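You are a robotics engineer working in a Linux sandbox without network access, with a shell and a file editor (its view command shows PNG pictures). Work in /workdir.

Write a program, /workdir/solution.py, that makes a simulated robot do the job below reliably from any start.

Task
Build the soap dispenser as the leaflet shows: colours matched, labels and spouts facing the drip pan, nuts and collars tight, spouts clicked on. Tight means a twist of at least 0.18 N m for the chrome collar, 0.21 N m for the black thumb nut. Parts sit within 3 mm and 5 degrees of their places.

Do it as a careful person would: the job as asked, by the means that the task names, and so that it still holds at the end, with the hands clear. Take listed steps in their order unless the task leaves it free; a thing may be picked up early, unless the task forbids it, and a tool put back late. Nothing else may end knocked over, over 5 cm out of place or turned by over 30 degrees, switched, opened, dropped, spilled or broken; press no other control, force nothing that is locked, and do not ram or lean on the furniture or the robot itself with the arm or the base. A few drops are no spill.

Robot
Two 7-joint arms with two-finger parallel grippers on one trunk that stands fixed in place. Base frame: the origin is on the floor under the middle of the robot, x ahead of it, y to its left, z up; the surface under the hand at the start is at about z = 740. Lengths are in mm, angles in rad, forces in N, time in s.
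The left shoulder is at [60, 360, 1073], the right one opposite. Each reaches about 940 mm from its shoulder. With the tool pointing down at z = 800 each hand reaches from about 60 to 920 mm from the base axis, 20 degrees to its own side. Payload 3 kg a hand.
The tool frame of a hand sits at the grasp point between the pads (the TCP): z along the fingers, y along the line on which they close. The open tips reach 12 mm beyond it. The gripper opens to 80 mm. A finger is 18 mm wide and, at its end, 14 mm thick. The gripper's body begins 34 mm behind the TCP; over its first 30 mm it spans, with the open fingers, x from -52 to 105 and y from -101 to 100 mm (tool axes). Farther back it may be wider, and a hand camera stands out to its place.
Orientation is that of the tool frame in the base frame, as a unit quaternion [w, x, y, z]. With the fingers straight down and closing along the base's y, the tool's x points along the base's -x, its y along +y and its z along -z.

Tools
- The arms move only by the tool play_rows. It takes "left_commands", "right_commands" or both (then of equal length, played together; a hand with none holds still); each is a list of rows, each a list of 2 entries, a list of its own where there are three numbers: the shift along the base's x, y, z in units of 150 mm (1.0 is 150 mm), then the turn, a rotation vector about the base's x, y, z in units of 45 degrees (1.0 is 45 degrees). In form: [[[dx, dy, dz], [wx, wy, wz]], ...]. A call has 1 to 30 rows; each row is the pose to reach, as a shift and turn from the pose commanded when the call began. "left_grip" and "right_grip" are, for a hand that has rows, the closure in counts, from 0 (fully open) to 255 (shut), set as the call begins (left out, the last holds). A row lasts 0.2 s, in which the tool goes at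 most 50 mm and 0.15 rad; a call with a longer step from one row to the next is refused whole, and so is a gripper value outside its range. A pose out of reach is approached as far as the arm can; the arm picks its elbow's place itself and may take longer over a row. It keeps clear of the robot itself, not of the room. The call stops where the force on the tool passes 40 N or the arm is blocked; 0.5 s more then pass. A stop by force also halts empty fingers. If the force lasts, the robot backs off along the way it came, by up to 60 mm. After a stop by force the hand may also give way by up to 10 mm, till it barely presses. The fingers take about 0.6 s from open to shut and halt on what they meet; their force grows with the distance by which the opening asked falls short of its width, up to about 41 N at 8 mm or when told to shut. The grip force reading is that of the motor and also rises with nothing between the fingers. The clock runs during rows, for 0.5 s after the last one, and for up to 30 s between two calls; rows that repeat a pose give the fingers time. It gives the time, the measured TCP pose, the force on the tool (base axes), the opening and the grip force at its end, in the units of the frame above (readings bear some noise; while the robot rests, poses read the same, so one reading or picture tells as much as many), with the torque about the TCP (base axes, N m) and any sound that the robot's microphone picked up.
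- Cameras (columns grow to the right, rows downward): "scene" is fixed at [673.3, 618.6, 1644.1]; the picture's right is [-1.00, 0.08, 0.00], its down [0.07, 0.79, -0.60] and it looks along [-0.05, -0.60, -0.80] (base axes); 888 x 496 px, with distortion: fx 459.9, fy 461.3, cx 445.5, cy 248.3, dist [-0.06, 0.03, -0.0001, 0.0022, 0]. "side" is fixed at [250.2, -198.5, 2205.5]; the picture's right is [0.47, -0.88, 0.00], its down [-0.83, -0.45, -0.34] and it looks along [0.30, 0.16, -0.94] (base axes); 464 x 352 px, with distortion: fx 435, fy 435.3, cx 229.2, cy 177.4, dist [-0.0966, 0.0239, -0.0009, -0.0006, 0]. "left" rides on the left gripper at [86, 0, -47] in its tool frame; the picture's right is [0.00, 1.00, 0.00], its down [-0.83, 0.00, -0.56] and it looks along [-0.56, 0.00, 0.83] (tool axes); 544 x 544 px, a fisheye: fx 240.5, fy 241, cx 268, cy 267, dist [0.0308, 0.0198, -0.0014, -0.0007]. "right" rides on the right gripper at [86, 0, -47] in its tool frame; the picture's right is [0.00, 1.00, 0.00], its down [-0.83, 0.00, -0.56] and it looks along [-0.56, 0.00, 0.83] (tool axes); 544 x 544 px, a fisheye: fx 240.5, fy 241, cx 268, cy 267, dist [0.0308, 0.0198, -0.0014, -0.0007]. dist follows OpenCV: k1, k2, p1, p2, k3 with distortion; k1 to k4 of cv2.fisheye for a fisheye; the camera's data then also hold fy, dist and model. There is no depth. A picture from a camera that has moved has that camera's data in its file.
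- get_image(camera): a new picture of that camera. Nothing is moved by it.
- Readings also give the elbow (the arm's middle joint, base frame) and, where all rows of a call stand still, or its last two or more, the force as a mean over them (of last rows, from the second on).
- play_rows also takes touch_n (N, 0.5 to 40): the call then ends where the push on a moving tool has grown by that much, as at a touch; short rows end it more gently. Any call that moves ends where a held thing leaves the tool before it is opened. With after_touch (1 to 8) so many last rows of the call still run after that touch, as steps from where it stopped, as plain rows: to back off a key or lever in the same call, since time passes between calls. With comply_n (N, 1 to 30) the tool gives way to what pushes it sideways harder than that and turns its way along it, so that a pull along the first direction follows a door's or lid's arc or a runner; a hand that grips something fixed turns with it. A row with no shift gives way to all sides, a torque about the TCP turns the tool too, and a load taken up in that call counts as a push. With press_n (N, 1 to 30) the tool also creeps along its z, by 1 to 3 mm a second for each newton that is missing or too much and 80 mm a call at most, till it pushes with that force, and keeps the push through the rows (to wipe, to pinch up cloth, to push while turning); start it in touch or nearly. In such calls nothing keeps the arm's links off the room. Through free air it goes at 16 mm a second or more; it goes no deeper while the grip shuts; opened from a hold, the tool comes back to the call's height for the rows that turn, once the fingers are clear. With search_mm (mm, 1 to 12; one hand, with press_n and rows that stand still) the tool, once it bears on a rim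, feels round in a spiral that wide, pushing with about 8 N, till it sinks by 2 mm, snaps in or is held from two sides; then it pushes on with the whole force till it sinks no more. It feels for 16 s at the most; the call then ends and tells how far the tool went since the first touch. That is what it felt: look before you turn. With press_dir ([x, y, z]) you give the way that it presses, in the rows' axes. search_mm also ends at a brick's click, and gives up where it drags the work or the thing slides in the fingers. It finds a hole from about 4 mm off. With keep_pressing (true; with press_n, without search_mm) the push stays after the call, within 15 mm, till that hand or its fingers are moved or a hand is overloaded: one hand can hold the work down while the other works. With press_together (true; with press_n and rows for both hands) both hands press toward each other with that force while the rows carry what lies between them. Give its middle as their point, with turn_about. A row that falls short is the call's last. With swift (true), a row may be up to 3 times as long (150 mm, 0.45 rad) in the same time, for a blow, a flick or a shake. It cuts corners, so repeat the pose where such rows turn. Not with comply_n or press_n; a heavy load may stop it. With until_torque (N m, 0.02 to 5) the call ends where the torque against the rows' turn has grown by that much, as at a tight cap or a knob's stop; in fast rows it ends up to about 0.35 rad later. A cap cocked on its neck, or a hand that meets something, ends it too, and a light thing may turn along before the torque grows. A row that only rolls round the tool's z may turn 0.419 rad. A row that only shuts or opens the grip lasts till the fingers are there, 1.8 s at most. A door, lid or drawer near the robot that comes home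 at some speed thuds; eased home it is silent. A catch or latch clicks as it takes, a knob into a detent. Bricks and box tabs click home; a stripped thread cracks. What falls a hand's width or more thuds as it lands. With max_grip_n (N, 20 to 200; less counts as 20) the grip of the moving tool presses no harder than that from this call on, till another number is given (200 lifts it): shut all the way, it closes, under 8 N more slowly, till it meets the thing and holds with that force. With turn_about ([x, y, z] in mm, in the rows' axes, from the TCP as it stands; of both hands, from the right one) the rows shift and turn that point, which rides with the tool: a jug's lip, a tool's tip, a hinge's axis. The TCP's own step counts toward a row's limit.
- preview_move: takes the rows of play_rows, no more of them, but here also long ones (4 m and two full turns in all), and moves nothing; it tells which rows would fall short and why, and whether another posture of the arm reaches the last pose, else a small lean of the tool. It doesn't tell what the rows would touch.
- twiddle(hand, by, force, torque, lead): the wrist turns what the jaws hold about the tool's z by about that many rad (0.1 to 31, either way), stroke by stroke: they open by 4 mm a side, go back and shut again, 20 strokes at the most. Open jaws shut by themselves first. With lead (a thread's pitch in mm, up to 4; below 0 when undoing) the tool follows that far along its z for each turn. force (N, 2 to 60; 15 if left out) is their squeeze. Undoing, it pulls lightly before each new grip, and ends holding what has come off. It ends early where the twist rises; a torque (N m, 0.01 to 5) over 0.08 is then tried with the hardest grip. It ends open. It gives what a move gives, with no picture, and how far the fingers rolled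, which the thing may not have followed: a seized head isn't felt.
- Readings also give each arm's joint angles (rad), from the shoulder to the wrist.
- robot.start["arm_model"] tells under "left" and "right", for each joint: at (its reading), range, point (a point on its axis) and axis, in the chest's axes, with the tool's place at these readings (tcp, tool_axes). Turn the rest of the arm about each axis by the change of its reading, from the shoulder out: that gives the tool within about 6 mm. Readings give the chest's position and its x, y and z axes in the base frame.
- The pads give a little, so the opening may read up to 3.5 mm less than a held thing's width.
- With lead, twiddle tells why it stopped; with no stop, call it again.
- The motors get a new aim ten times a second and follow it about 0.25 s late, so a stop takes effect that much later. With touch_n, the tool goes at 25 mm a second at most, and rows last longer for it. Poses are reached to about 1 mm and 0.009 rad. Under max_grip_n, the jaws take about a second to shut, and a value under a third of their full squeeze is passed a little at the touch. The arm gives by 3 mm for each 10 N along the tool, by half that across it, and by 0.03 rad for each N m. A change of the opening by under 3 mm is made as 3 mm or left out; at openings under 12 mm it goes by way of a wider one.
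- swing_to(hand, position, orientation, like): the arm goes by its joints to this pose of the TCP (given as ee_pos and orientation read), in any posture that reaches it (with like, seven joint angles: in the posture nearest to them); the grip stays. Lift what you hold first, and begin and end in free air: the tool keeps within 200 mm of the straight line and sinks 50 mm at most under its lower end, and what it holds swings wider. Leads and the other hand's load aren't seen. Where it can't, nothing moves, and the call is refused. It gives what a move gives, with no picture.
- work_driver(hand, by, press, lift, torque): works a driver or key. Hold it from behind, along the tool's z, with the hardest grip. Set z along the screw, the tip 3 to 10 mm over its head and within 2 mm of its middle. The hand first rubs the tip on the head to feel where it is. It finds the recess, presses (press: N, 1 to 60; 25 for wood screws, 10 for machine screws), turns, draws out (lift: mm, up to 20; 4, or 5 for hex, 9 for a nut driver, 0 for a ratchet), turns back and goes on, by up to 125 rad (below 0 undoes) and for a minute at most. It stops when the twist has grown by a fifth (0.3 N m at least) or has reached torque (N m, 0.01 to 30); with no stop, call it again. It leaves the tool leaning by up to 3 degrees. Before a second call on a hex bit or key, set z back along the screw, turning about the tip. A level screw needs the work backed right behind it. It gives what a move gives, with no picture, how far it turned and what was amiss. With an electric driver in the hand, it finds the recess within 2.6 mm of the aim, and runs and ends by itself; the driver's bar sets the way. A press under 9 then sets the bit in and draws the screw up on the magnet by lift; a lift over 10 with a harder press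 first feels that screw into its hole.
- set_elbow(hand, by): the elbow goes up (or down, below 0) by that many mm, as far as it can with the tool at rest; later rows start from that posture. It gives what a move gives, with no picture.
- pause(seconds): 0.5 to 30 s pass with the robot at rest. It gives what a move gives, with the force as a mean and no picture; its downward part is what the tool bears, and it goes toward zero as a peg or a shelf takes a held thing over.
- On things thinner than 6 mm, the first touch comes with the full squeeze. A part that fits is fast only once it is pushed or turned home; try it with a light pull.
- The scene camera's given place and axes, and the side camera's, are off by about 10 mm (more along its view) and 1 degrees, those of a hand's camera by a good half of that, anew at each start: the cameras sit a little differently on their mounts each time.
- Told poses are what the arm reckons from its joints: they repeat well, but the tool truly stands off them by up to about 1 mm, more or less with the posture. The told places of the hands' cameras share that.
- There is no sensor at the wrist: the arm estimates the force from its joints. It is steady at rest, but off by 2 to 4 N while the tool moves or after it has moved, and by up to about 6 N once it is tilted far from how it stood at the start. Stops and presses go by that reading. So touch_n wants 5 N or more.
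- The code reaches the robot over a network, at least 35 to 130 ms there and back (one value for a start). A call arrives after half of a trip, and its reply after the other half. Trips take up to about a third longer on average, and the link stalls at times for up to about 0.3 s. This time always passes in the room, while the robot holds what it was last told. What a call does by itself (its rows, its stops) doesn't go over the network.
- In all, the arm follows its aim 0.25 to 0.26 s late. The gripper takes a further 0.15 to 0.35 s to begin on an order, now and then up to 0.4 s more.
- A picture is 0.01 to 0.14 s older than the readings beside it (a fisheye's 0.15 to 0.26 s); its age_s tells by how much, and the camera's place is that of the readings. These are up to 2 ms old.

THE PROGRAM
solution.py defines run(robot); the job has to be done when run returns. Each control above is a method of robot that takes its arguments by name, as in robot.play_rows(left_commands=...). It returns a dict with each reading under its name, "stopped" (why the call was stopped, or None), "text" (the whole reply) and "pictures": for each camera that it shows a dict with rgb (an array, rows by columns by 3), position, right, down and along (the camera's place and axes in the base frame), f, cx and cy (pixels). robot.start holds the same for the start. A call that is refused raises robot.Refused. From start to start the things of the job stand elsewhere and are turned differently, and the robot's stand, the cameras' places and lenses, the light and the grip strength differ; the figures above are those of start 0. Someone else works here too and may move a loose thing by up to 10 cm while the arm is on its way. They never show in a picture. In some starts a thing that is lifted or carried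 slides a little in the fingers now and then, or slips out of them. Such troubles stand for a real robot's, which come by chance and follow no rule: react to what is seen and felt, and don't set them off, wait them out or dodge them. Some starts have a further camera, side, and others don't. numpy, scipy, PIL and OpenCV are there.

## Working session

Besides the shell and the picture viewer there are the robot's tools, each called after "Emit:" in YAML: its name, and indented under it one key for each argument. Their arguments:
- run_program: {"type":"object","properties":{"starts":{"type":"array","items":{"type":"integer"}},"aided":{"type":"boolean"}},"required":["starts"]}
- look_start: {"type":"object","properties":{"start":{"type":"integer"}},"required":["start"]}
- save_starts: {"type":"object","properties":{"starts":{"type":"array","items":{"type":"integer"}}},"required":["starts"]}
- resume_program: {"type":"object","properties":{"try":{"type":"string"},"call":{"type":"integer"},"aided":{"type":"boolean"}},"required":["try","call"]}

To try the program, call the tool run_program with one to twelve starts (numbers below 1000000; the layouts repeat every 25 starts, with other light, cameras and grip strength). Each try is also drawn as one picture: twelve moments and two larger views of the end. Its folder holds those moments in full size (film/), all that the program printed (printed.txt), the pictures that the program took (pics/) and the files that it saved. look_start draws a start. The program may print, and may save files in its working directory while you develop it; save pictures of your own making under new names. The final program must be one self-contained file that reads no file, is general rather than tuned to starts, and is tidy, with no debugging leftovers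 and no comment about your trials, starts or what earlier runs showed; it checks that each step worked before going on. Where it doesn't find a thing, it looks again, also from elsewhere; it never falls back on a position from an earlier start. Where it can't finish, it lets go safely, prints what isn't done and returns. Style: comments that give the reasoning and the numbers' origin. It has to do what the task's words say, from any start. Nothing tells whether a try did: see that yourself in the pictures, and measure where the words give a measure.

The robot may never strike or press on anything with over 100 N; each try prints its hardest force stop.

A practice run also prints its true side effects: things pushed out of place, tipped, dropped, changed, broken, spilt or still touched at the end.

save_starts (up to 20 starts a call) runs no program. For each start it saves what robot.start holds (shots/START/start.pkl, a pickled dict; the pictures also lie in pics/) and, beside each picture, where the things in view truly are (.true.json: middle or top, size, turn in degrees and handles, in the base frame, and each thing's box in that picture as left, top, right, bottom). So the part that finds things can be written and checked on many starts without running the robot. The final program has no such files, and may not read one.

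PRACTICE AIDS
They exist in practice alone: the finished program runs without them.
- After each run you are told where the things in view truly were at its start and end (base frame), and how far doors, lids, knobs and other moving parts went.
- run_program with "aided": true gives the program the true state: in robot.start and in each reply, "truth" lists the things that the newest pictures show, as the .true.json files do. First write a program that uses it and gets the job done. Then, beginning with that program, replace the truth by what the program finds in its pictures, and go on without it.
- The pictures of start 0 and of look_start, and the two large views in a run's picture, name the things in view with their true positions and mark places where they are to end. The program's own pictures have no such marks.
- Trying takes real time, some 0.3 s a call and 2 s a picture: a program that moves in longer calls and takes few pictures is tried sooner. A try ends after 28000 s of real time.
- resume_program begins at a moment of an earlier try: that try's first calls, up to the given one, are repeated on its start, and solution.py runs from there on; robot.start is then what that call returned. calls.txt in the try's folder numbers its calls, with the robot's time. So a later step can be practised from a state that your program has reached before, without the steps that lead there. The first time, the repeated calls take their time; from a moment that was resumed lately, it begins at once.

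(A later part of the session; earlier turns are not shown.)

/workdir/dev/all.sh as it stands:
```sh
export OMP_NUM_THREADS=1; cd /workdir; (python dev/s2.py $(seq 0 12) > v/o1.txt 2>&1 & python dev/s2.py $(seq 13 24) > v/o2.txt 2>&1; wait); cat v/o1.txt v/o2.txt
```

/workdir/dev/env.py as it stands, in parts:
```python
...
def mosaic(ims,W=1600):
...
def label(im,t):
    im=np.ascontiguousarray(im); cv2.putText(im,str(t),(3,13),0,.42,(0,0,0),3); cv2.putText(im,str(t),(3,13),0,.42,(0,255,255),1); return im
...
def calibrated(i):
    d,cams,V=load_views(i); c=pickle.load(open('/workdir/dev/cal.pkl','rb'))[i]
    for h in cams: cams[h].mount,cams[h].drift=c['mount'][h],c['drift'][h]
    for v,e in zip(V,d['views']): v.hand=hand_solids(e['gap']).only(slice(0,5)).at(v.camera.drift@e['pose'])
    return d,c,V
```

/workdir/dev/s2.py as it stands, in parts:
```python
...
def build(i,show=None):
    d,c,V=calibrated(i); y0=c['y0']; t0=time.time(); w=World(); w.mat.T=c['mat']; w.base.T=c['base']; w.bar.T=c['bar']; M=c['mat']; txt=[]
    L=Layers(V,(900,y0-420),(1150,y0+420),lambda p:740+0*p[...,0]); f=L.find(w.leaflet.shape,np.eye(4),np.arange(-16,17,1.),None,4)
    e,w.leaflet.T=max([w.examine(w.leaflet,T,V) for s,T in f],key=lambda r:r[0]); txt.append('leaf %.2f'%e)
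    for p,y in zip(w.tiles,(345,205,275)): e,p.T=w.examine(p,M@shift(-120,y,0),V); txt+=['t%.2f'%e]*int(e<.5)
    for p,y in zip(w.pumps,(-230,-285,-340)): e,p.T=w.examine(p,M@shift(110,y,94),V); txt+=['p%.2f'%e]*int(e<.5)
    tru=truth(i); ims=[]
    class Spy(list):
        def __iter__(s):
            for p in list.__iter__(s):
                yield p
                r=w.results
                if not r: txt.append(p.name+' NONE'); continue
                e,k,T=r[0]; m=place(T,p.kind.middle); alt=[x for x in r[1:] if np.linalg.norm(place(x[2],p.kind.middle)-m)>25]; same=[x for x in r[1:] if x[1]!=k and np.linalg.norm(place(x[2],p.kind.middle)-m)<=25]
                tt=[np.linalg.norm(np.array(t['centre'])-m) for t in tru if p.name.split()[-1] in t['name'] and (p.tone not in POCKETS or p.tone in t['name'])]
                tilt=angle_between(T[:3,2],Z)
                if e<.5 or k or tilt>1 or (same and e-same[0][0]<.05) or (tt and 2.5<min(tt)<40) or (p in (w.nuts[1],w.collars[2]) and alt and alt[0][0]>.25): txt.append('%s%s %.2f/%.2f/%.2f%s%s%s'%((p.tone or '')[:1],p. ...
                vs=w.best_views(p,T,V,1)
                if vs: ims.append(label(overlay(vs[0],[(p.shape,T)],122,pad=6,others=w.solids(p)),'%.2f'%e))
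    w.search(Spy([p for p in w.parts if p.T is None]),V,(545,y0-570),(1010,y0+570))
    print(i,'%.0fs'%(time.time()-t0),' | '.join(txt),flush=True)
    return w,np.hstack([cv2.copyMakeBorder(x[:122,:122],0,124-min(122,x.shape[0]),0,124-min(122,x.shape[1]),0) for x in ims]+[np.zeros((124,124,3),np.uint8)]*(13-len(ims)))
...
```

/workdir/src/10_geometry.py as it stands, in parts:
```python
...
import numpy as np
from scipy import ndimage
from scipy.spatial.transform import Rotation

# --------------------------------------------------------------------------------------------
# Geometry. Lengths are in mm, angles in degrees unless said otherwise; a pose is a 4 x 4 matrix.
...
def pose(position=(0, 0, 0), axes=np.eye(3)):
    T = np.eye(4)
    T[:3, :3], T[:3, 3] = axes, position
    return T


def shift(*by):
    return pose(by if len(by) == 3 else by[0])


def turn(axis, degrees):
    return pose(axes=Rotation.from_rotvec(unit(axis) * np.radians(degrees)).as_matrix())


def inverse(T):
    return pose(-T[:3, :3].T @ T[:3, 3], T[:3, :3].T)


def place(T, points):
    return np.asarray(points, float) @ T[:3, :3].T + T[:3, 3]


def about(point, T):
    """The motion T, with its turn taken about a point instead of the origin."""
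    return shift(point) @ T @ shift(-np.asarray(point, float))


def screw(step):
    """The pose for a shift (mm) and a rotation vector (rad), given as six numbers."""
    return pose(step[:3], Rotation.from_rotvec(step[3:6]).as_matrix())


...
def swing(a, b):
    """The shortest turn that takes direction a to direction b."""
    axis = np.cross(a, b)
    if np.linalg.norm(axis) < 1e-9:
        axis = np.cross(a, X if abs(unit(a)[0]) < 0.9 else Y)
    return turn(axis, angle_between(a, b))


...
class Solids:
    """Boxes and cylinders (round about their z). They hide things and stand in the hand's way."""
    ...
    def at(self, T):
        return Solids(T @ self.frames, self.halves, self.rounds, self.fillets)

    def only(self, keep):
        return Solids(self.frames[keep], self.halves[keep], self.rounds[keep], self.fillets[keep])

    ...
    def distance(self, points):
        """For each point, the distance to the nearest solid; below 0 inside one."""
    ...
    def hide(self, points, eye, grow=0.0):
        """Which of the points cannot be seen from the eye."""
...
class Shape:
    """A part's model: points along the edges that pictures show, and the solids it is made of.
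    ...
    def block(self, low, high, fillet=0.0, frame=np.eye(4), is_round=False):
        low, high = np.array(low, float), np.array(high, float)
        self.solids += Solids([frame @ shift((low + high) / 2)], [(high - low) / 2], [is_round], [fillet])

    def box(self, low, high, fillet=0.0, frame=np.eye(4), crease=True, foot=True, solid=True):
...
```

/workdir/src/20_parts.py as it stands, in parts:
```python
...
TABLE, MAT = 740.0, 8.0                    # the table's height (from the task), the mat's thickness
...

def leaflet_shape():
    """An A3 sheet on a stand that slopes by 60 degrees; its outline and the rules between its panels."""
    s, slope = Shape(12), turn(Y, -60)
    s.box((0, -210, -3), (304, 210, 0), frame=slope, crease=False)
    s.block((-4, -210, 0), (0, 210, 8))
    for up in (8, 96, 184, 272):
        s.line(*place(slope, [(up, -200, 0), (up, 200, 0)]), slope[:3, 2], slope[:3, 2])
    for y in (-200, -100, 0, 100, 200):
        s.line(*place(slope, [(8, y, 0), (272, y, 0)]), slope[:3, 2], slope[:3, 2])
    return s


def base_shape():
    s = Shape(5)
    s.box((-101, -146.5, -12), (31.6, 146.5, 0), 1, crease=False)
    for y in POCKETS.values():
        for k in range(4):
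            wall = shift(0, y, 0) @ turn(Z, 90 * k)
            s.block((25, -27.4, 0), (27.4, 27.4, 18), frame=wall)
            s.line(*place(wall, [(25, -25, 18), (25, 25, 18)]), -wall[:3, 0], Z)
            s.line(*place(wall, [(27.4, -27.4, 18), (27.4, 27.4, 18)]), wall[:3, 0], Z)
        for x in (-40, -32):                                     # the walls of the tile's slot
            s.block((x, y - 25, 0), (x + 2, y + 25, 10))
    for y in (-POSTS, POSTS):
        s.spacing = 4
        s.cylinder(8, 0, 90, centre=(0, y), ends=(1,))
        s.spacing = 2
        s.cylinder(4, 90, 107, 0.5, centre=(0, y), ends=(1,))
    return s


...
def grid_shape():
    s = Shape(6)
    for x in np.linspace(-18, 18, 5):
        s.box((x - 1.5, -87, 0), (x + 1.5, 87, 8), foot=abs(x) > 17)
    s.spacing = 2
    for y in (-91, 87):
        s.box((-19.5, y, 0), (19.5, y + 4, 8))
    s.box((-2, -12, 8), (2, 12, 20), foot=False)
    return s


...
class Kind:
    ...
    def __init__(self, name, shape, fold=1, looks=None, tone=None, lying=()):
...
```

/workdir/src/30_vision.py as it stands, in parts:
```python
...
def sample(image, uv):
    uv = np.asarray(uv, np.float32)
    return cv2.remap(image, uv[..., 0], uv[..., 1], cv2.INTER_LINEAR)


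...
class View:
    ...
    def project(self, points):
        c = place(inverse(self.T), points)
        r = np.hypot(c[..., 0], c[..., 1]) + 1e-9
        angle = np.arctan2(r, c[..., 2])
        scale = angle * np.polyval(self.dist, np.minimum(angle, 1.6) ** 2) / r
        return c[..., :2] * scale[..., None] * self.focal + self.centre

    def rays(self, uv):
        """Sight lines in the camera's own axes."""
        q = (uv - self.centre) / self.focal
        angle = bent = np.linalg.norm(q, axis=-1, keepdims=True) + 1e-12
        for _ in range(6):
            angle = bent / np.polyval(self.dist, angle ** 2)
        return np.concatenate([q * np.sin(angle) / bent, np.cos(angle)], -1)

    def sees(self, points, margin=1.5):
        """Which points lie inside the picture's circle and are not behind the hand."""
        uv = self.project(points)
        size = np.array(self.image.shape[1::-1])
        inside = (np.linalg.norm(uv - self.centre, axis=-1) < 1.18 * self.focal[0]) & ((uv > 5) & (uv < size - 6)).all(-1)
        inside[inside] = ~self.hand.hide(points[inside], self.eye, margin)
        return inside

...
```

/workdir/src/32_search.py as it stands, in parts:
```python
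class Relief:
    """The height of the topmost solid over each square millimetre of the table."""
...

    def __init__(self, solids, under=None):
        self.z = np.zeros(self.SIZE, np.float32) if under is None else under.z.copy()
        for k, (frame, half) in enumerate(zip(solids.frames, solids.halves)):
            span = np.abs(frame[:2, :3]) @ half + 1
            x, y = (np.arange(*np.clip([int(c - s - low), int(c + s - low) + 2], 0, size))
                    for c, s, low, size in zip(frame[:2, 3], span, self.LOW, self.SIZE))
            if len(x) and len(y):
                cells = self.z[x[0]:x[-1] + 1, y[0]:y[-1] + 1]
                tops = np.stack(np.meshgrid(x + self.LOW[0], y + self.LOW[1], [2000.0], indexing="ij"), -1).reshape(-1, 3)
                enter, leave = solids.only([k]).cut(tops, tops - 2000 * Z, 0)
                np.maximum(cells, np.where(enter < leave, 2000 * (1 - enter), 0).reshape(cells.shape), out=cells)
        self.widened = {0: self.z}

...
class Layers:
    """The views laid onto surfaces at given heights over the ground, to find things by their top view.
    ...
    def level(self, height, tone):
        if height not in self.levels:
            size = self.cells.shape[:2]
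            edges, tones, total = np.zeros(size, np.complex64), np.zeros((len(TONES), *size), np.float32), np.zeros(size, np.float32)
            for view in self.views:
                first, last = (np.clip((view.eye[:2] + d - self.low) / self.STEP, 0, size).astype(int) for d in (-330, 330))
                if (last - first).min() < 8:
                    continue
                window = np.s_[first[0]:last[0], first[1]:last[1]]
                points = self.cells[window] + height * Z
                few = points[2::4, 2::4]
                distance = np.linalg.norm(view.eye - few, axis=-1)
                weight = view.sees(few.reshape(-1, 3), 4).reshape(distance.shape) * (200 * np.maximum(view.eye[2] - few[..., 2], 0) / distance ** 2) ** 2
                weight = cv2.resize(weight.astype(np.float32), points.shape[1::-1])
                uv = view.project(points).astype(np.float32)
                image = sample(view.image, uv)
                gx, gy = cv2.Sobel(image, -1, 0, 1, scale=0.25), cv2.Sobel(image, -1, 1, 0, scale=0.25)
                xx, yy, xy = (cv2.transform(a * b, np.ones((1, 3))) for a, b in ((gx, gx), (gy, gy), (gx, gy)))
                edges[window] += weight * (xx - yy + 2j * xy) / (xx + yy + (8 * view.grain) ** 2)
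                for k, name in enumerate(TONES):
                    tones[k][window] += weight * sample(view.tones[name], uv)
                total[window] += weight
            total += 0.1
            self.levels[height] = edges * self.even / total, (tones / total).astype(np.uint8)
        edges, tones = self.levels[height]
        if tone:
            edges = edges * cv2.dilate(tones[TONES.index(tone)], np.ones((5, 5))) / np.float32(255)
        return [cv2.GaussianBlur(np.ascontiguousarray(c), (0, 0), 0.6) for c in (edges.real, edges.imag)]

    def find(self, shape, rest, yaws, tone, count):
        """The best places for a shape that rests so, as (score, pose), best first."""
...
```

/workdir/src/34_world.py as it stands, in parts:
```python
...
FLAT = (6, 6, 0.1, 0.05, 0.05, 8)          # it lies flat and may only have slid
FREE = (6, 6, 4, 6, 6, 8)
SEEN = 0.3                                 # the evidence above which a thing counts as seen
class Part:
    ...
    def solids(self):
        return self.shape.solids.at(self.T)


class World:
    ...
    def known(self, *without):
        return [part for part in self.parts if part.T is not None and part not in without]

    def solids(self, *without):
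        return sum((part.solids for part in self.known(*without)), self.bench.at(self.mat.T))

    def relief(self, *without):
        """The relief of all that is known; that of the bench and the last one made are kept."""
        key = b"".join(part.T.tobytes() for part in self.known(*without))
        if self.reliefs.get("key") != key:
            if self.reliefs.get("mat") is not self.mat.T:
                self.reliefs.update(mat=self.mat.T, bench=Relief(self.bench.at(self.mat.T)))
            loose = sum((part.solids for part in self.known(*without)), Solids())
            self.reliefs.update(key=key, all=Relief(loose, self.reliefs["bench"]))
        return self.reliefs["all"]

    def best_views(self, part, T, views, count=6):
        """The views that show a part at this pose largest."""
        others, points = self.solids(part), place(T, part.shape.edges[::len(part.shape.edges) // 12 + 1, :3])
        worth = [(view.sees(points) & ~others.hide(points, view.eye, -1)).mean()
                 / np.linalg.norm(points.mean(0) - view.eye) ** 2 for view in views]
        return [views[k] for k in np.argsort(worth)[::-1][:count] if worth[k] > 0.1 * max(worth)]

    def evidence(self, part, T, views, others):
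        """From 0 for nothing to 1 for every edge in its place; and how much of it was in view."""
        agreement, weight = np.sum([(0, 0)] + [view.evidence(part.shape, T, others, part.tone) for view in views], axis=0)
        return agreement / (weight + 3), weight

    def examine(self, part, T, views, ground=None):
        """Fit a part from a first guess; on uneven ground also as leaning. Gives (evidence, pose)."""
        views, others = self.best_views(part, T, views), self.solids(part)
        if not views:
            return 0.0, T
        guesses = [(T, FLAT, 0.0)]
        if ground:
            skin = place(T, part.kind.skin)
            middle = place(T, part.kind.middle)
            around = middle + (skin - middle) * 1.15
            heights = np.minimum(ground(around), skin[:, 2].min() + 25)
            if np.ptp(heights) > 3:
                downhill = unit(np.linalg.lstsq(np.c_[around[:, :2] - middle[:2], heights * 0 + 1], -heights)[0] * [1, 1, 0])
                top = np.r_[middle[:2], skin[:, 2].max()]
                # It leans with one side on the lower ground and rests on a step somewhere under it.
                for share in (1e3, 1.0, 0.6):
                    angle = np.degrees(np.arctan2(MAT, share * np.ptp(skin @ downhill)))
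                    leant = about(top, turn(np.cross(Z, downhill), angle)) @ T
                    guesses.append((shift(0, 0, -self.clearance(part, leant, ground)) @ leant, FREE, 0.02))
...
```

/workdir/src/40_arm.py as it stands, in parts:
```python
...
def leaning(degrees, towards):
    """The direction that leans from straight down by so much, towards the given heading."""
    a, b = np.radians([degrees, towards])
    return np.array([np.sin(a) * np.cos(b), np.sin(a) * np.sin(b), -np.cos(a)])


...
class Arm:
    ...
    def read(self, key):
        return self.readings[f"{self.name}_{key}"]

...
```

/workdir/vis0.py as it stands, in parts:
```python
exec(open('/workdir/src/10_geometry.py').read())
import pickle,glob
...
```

View /workdir/v/a.png

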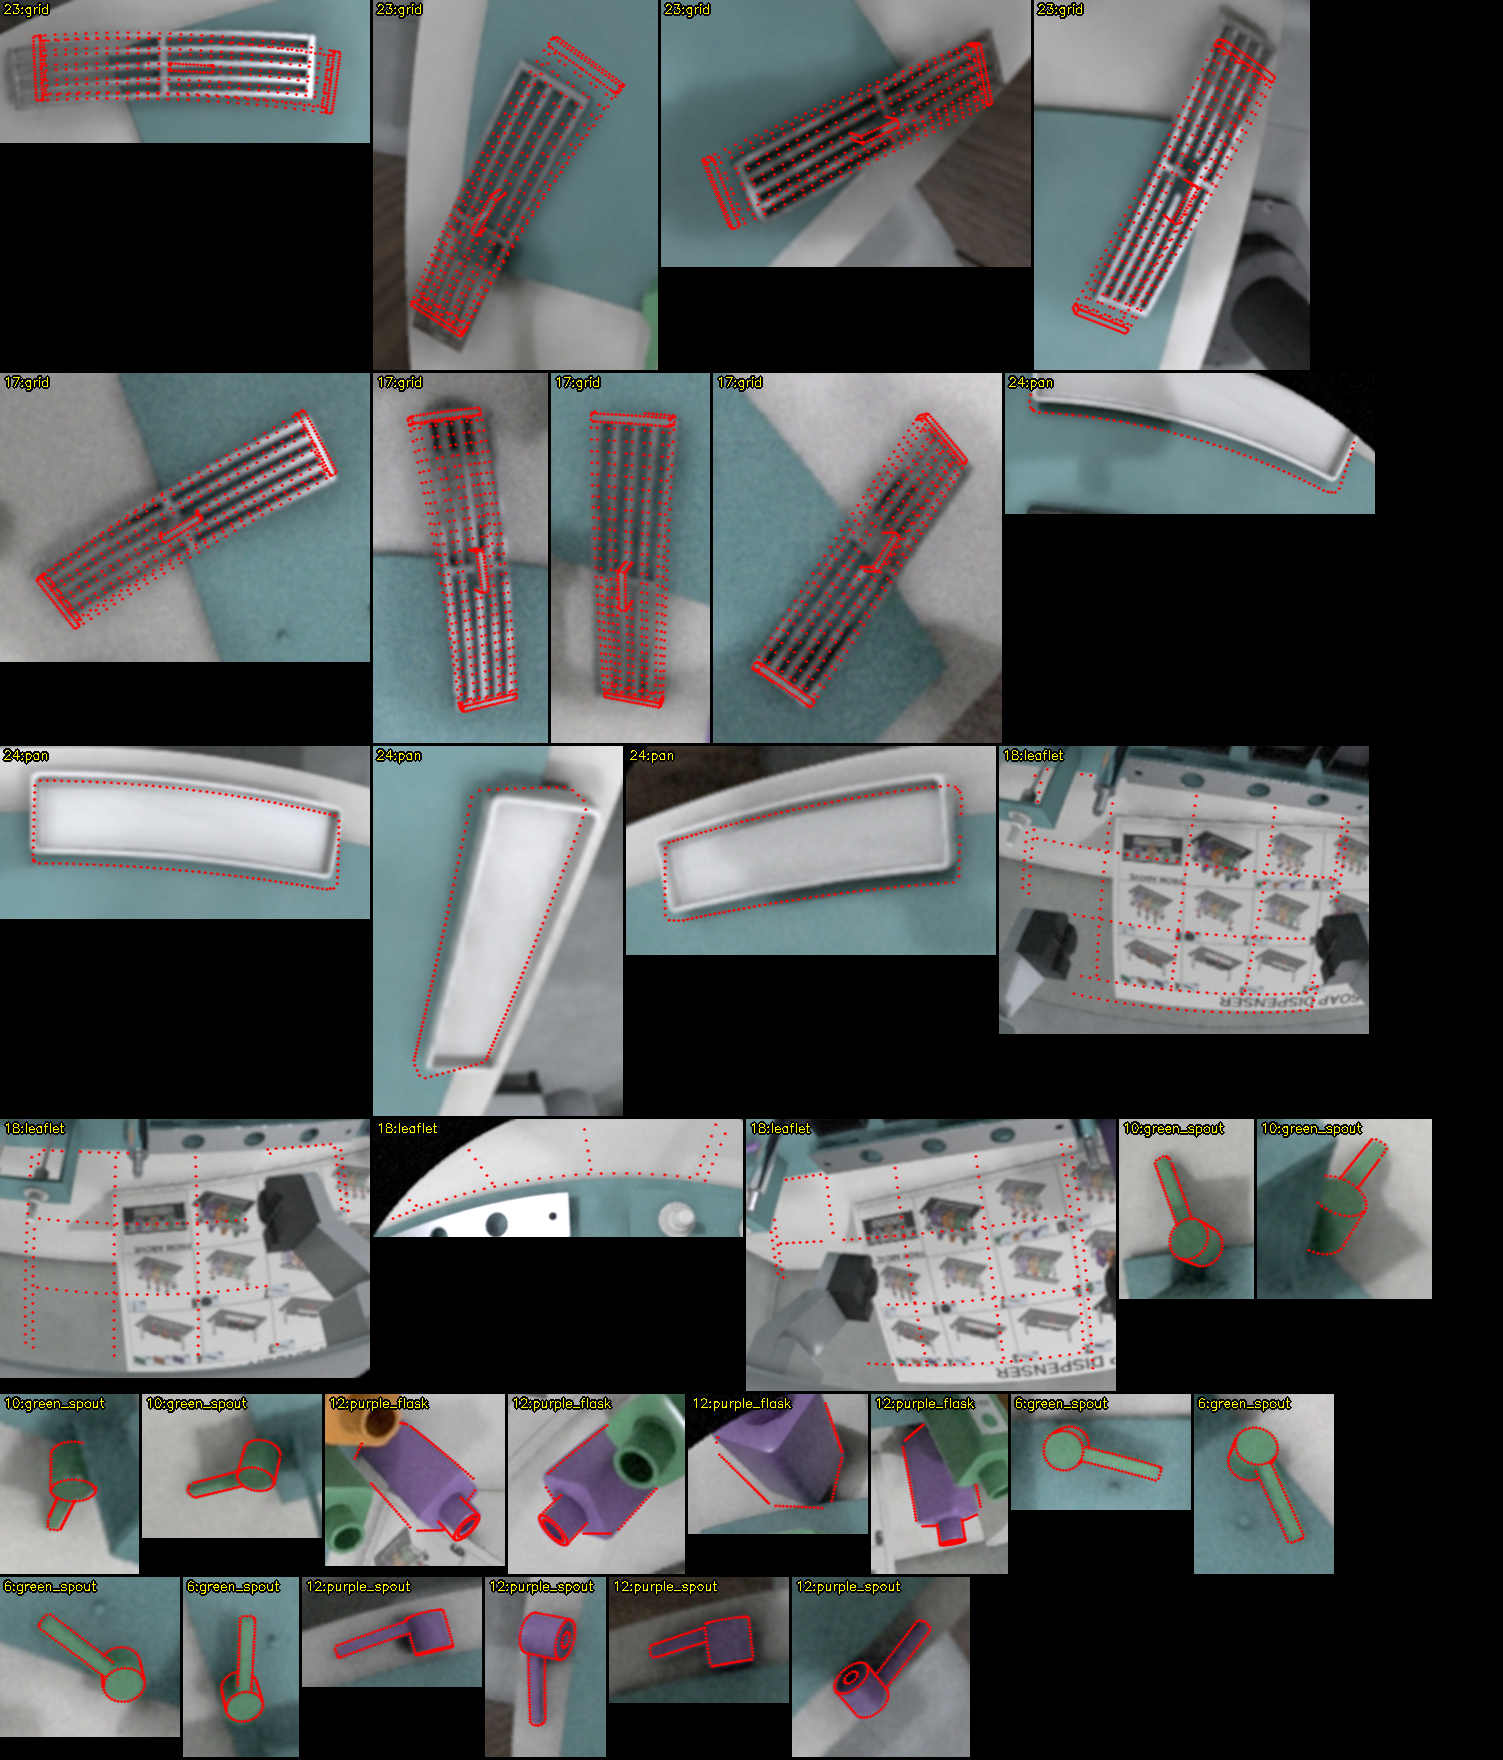

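```bash
cd /workdir && python - <<'E'
s=open('src/20_parts.py').read()
s=s.replace('''    for y in (-91, 87):
        s.box((-19.5, y, 0), (19.5, y + 4, 8))
''','''    for y in (-91, -2, 87):
        s.box((-19.5, y, 0), (19.5, y + 4, 8), foot=y != -2)
''')
open('src/20_parts.py','w').write(s)
s=open('src/32_search.py').read()
s=s.replace("for d in (-330, 330))","for d in ((-480, -380), (480, 380)))")
s=s.replace('''    def __init__(self, solids, under=None):
        self.z = np.zeros(self.SIZE, np.float32) if under is None else under.z.copy()
''','''    def __init__(self, solids, under=None):
        self.z = np.zeros(self.SIZE, np.float32) if under is None else under.copy()
''')
open('src/32_search.py','w').write(s)
s=open('src/10_geometry.py').read()
s=s.replace("from scipy import ndimage\n","from scipy import ndimage\nfrom scipy.optimize import linprog\n"); open('src/10_geometry.py','w').write(s)
s=open('src/34_world.py').read()
s=s[:s.index("    def relief(self, *without):")]+'''    def relief(self, *without):
        """The relief of all that is known; that of the bench and the last one made are kept."""
        key = b"".join(part.T.tobytes() for part in self.known(*without))
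        if self.reliefs.get("key") != key:
            if self.reliefs.get("mat") is not self.mat.T:
                self.reliefs.update(mat=self.mat.T, bench=Relief(self.bench.at(self.mat.T)).z)
            loose = sum((part.solids for part in self.known(*without)), Solids())
            self.reliefs.update(key=key, all=Relief(loose, self.reliefs["bench"]))
        return self.reliefs["all"]

    def ground(self, *without):
        """The height on which a thing may rest at given points: the relief without its thin walls."""
        level = cv2.morphologyEx(self.relief(*without).z, cv2.MORPH_OPEN, np.ones((11, 11)))
        return Relief(Solids(), np.maximum(level, TABLE)).at

    def best_views(self, part, T, views, count=6):
        """The views that show a part at this pose largest."""
        others, points = self.solids(part), place(T, part.shape.edges[::len(part.shape.edges) // 12 + 1, :3])
        worth = [(view.sees(points) & ~others.hide(points, view.eye, -1)).mean()
                 / np.linalg.norm(points.mean(0) - view.eye) ** 2 for view in views]
        return [views[k] for k in np.argsort(worth)[::-1][:count] if worth[k] > 0.1 * max(worth)]

    def evidence(self, part, T, views):
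        """From 0 for no sign of a part at this pose to 1 for every edge in its place."""
        others = self.solids(part)
        agreement, weight = np.sum([(0, 0)] + [view.evidence(part.shape, T, others, part.tone) for view in views], axis=0)
        return agreement / (weight + 3)

    def refine(self, part, T, views, doubt):
        """Fit a part from a guess some mm off. Gives (evidence, pose)."""
        others = self.solids(part)
        if part.tone in HUES:              # the edge of a colour is found from farther off
            T = fit(part.shape, T, views, others, doubt, shift(place(T, part.kind.middle)), (14, 10, 7), part.tone)
        T = fit(part.shape, T, views, others, doubt, shift(place(T, part.kind.middle)))
        return self.evidence(part, T, views), T

    def examine(self, part, T, views, ground):
        """Fit a part as lying flat and, on uneven ground, also as leaning. Gives (evidence, pose)."""
        skin, middle = place(T, part.kind.skin), place(T, part.kind.middle)
        heights = ground(middle + (skin - middle) * 1.2)
        heights = heights[heights < skin[:, 2].min() + 25]
        if not len(heights):
            return 0.0, T
        results = [self.refine(part, shift(0, 0, z - skin[:, 2].min()) @ T, views, FLAT)
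                   for z in {np.percentile(heights, share, method="nearest") for share in (30, 70)}]
        if np.ptp(heights) > 3:
            evidence, T = self.refine(part, settle(part.kind, T, ground), views, FREE)
            skin = place(T, part.kind.skin)
            floating = abs(np.percentile(skin[:, 2] - ground(skin), 2))
            results.append((evidence - 0.02 - 0.03 * max(floating - 2, 0), T))
        return max(results, key=lambda result: result[0])

    def polish(self, part, evidence, T, rest, views, ground):
        """A fit can catch on the wrong edges: try again from around it while that helps."""
        along, across = np.ptp(place(rest, part.kind.skin), axis=0)[:2] / 12 + 4
        hops = [shift(k * along, 0, 0) for k in (1, -1)] + [shift(0, k * across, 0) for k in (1, -1)]
        if part.kind.looks or rest[2, 2] < 0.9:
            hops += [turn(Z, k * min(25, 800 / part.kind.radius)) for k in (1, -1)]
        for _ in range(3):
            R = T @ inverse(rest)
            middle = place(T, part.kind.middle)
            level = shift(middle) @ swing(R[:3, 2], Z) @ pose(axes=R[:3, :3])
            best = max((self.examine(part, level @ hop @ pose(axes=rest[:3, :3]) @ shift(-part.kind.middle), views, ground)
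                        for hop in hops), key=lambda result: result[0])
            if best[0] < evidence + 0.015:
                break
            evidence, T = best
        return evidence, T

    def search(self, parts, views, low, high):
        """Look for lost parts between two corners (x, y); those that are found get their pose."""
        ground = self.ground()
        layers = Layers(views, low, high, ground)
        for part in parts:
            results = []
            for k, rest in enumerate(part.kind.rests):
                if k == 0 and part.kind.name in ("tile", "pump"):                 # these can't stand alone
                    continue
                span = 360 if k else 360 / part.kind.looks if part.kind.looks else 1
                # The turn between two tries moves the part's end by under two cells.
                yaws = np.arange(0, span, min(200 / part.kind.radius, 12))
                seeds = [seed for seed in layers.find(part.shape, rest, yaws, part.tone, 12) if not self.collides(part, seed[1], 0.12)]
                for score, T in seeds[:2 if k else 4]:
                    near = self.best_views(part, T, views)
                    if near and score > 0.4 * seeds[0][0]:
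                        evidence, T = self.examine(part, T, near, ground)
                        if not self.collides(part, T):
                            results.append((evidence - 0.05 * (1 - rest[2, 2]), k, T, near))      # upright is likeliest
            results.sort(key=lambda result: -result[0])
            self.results = [r[:3] for r in results]
            if results and results[0][0] > 0.5 * SEEN:
                evidence, k, T, near = results[0]
                evidence, T = self.polish(part, evidence, T, part.kind.rests[k], near, ground)
                self.results[0] = (evidence, k, T)
                if evidence > SEEN:
                    part.T = T

    def collides(self, part, T, share=0.04):
        """Whether more than a share of a part at this pose would be inside others, or it is off the table."""
        bench = self.bench.at(self.mat.T)
        others = sum((other.solids for other in self.known(part)), bench.only(slice(2, None)))
        skin = place(T, part.kind.skin[::len(part.kind.skin) // 150 + 1])
        on_table = bench.only([0]).distance(np.r_[skin.mean(0)[:2], TABLE - 1][None])[0] < 0
        return not on_table or (others.distance(skin) < -1).mean() > share


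def settle(kind, T, ground):
    """Let a part down onto uneven ground: tip it, with its top kept in place, while its middle sinks."""
    skin = kind.skin[::len(kind.skin) // 400 + 1]
    top = place(T, kind.middle)
    top[2] = place(T, skin)[:, 2].max()
    for limit in (0.15, 0.15, 0.08, 0.03):
        points = place(T, skin)
        arm, room = points - points.mean(0), points[:, 2] - ground(points)
        keep = room > -12                  # what is higher than that stands beside it, not under it
        if not keep.any():
            break
        sink, *tip = linprog([1, 0, 0], -np.c_[room * 0 + 1, arm[:, 1], -arm[:, 0]][keep], room[keep],
                             bounds=[(None, None), (-limit, limit), (-limit, limit)]).x
        T = about(np.r_[top[:2], points[:, 2].mean()] if limit < 0.1 else top, screw(np.r_[0, 0, 0, tip, 0])) @ T
        T = shift(0, 0, points[:, 2].mean() + sink - place(T, skin)[:, 2].mean()) @ T
    return T
'''
open('src/34_world.py','w').write(s)
s=open('dev/s2.py').read()
s=s.replace("(1150,y0+420),lambda p:740+0*p[...,0]); f=L.find(w.leaflet.shape,np.eye(4),np.arange(-16,17,1.),None,4)","(1150,y0+420),lambda p:740+0*p[...,0]); f=L.find(w.leaflet.shape,np.eye(4),np.arange(-16,17,1.),None,6)")
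s=s.replace("w.examine(w.leaflet,T,V)","w.refine(w.leaflet,T,V,FLAT)").replace("w.examine(p,M@shift(-120,y,0),V)","w.refine(p,M@shift(-120,y,0),w.best_views(p,M@shift(-120,y,0),V),FLAT)").replace("w.examine(p,M@shift(110,y,94),V)","w.refine(p,M@shift(110,y,94),w.best_views(p,M@shift(110,y,94),V),FLAT)").replace("(e<.5)","(e<.45)")
open('dev/s2.py','w').write(s)
E
bash dev/all.sh
```

```text
0 35s leaf 0.49 | gspo 0.65/0.41/0.22 r1 t90 | bnut 0.47/0.11/0.45 | bnut 0.47/0.00/0.45 | col 0.82/0.00/0.74
1 32s leaf 0.55 | bnut 0.71/0.00/0.61 | col 0.79/0.00/0.79
2 33s leaf 0.52 | bnut 0.57/0.00/0.54 | col 0.82/0.00/0.75
3 31s leaf 0.46 | bnut 0.58/0.00/0.53 | col 0.77/0.00/0.73
4 32s leaf 0.43 | pfla 0.63/0.00/0.14 t10 | bnut 0.55/0.00/0.52 | col 0.77/0.00/0.72
5 27s leaf 0.44 | bnut 0.63/0.00/0.52 | col 0.83/0.00/0.81 d208
6 35s leaf 0.20 | gspo 0.38/0.18/0.02 | pspo 0.49/0.24/0.20 | bnut 0.60/0.00/0.51 | col 0.83/0.00/0.80 d118
7 36s leaf 0.45 | ofla 0.72/0.00/0.06 r1 t90 | gspo 0.47/0.27/0.00 | bnut 0.59/0.00/0.41 | col 0.75/0.00/0.70
8 34s leaf 0.31 | bnut 0.58/0.00/0.58 | col 0.82/0.00/0.75
9 32s leaf 0.49 | gspo 0.66/0.43/0.24 r1 t90 | bnut 0.68/0.00/0.57 | col 0.83/0.00/0.82
10 34s leaf 0.22 | gspo 0.35/0.00/0.00 t20 | bnut 0.60/0.00/0.47 | col 0.85/0.00/0.67
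11 35s leaf 0.27 | pan 0.81/0.00/0.59 t16 | pspo 0.63/0.40/0.00 t4 | bnut 0.56/0.00/0.54 | col 0.78/0.00/0.77 d117
12 35s leaf 0.44 | pfla 0.62/0.00/0.06 t12 | pan 0.84/0.00/0.47 d9 | gri 0.50/0.00/0.21 t14 | gspo 0.48/0.27/0.21 | pspo 0.47/0.30/0.00 r2 t90 | bnut 0.57/0.00/0.42 | col 0.80/0.00/0.72
13 35s leaf 0.50 | pfla 0.64/0.00/0.07 t13 | bnut 0.58/0.00/0.56 | col 0.77/0.00/0.73
14 33s leaf 0.49 | bnut 0.49/0.14/0.49 | bnut 0.52/0.00/0.49 | col 0.80/0.00/0.71
15 33s leaf 0.09 | bnut 0.53/0.00/0.48 | col 0.76/0.00/0.69 d161
16 36s leaf 0.27 | pfla 0.69/0.00/0.17 t16 | gspo 0.43/0.19/0.00 t23 | bnut 0.66/0.00/0.57 | col 0.81/0.00/0.80
17 36s leaf 0.47 | t0.44 | pfla 0.70/0.00/0.26 t12 | pan 0.85/0.00/0.43 t2 | gri 0.48/0.00/0.15 | gspo 0.48/0.22/0.15 | bnut 0.64/0.00/0.49 | col 0.85/0.00/0.83
18 37s leaf 0.46 | bnut 0.45/0.00/0.44 | col 0.79/0.00/0.75 d94
19 36s leaf 0.52 | pspo 0.69/0.43/0.00 r1 t90 | bnut 0.55/0.00/0.47 | col 0.81/0.00/0.81 d57
20 34s leaf 0.53 | bnut 0.57/0.22/0.52 t4 | bnut 0.57/0.00/0.52 t4 | col 0.82/0.00/0.78
21 31s leaf 0.44 | pfla 0.62/0.00/0.04 t12 | bnut 0.66/0.00/0.55 | col 0.79/0.00/0.73
22 34s leaf 0.51 | gspo 0.58/0.39/0.00 t24 | bnut 0.50/0.20/0.38 | bnut 0.50/0.00/0.38 | col 0.81/0.00/0.78
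23 35s leaf 0.42 | t0.44 | t0.43 | gri 0.52/0.00/0.26 d8 | gspo 0.69/0.42/0.00 t1 | bnut 0.49/0.28/0.38 | bnut 0.48/0.00/0.38 | col 0.68/0.00/0.64
24 34s leaf 0.26 | bnut 0.62/0.00/0.50 | col 0.78/0.00/0.76
```

```bash
cd /workdir && python - <<'E'
s=open('src/20_parts.py').read()
old=s[s.index("def leaflet_shape():"):s.index("def base_shape():")]
s=s.replace(old,'''def leaflet_shape():
    """An A3 sheet on a stand that slopes by 60 degrees, with 10 mm to spare at each side."""
    s = Shape(12)
    s.box((0, -220, -5), (305, 220, 1), frame=turn(Y, -60))
    s.block((-5, -220, 0), (5, 220, 8))
    return s


''')
open('src/20_parts.py','w').write(s)
s=open('src/32_search.py').read()
s+='''

def triangulate(views):
    """Points of print and other texture that two of the views both show."""
    sift, points = cv2.SIFT_create(contrastThreshold=0.02), [np.zeros((0, 3))]
    found = [(view, *sift.detectAndCompute(np.clip(view.image.mean(-1), 0, 255).astype(np.uint8), None)) for view in views]
    for (a, spots_a, marks_a), (b, spots_b, marks_b) in itertools.combinations(found, 2):
        pairs = [m for m, second in cv2.BFMatcher().knnMatch(marks_a, marks_b, 2) if m.distance < 0.8 * second.distance]
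        ray_a = a.rays(np.reshape([spots_a[m.queryIdx].pt for m in pairs], (-1, 2))) @ a.T[:3, :3].T
        ray_b = b.rays(np.reshape([spots_b[m.trainIdx].pt for m in pairs], (-1, 2))) @ b.T[:3, :3].T
        normal, between_eyes = np.cross(ray_a, ray_b), b.eye - a.eye
        sine = np.linalg.norm(normal, axis=1) + 1e-9
        depth = (np.cross(between_eyes, ray_b) * normal).sum(1) / sine ** 2
        # Sight lines have to meet, at a fair angle, and beyond the fingers.
        good = (np.abs(normal @ between_eyes) < 1.5 * sine) & (sine > 0.14) & (depth > 130)
        points.append(a.eye + (ray_a * depth[:, None])[good])
    return np.concatenate(points)
'''
open('src/32_search.py','w').write(s)
s=open('src/34_world.py').read()
s=s.replace("        return not on_table or (others.distance(skin) < -1).mean() > share\n","""        distance = others.distance(skin)
        return not on_table or (distance < -1).mean() > share or (distance < 1).mean() > 0.4 + share

    def find_leaflet(self, views):
        \"\"\"Its print, slid down the slope to the table, falls on the line of its foot.\"\"\"
        behind = place(self.mat.T, (260, 0, 80))
        views = [view for view in views if np.linalg.norm(view.project(behind) - view.centre) < 190]
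        x, y, z = place(inverse(self.mat.T), triangulate(views)).T
        foot = x - (z + MAT) / np.tan(np.radians(60))
        keep = (foot > 150) & (foot < 300) & (z > 10) & (np.abs(y) < 400)
        if keep.sum() > 20:
            slope, at_middle = siegelslopes(foot[keep], y[keep])
            middle = np.percentile(y[keep & (np.abs(foot - slope * y - at_middle) < 4)], [1, 99]).mean()
            self.leaflet.T = self.mat.T @ shift(at_middle + slope * middle, middle, -MAT) @ turn(Z, -np.degrees(np.arctan(slope)))
""")
open('src/34_world.py','w').write(s)
s=open('src/10_geometry.py').read()
s=s.replace("import Rotation\n","import Rotation\nfrom scipy.stats import siegelslopes\n"); open('src/10_geometry.py','w').write(s)
s=open('dev/s2.py').read()
a=s.index("    L=Layers(V,(900"); b=s.index("    for p,y in zip(w.tiles")
s=s[:a]+"    w.find_leaflet(V)\n"+s[b:]; open('dev/s2.py','w').write(s)
E
cat > dev/l2.py <<'E'
exec(open('/workdir/dev/env.py').read())
ims=[]
for i in range(25):
    d,c,V=calibrated(i); w=World(); w.mat.T=c['mat']; t0=time.time(); w.find_leaflet(V); t=time.time()-t0
    F=w.leaflet.T@turn(Y,-60); A,B=np.meshgrid(np.arange(200,-20,-1.6),np.arange(240,-240,-1.6),indexing='ij'); G=place(F,np.stack([A,B,0*A],-1))
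    im=np.clip(np.maximum(*[sample(V[k].image,V[k].project(G)) for k in(1,9)]),0,255).astype(np.uint8)[...,::-1].copy(); cv2.rectangle(im,(12,-1),(288,125),(0,0,255)); ims.append(label(im,'%d %.1fs'%(i,t)))
cv2.imwrite('v/a.png',mosaic(ims,1520))
E
python dev/l2.py
```

```text
(no output)
```

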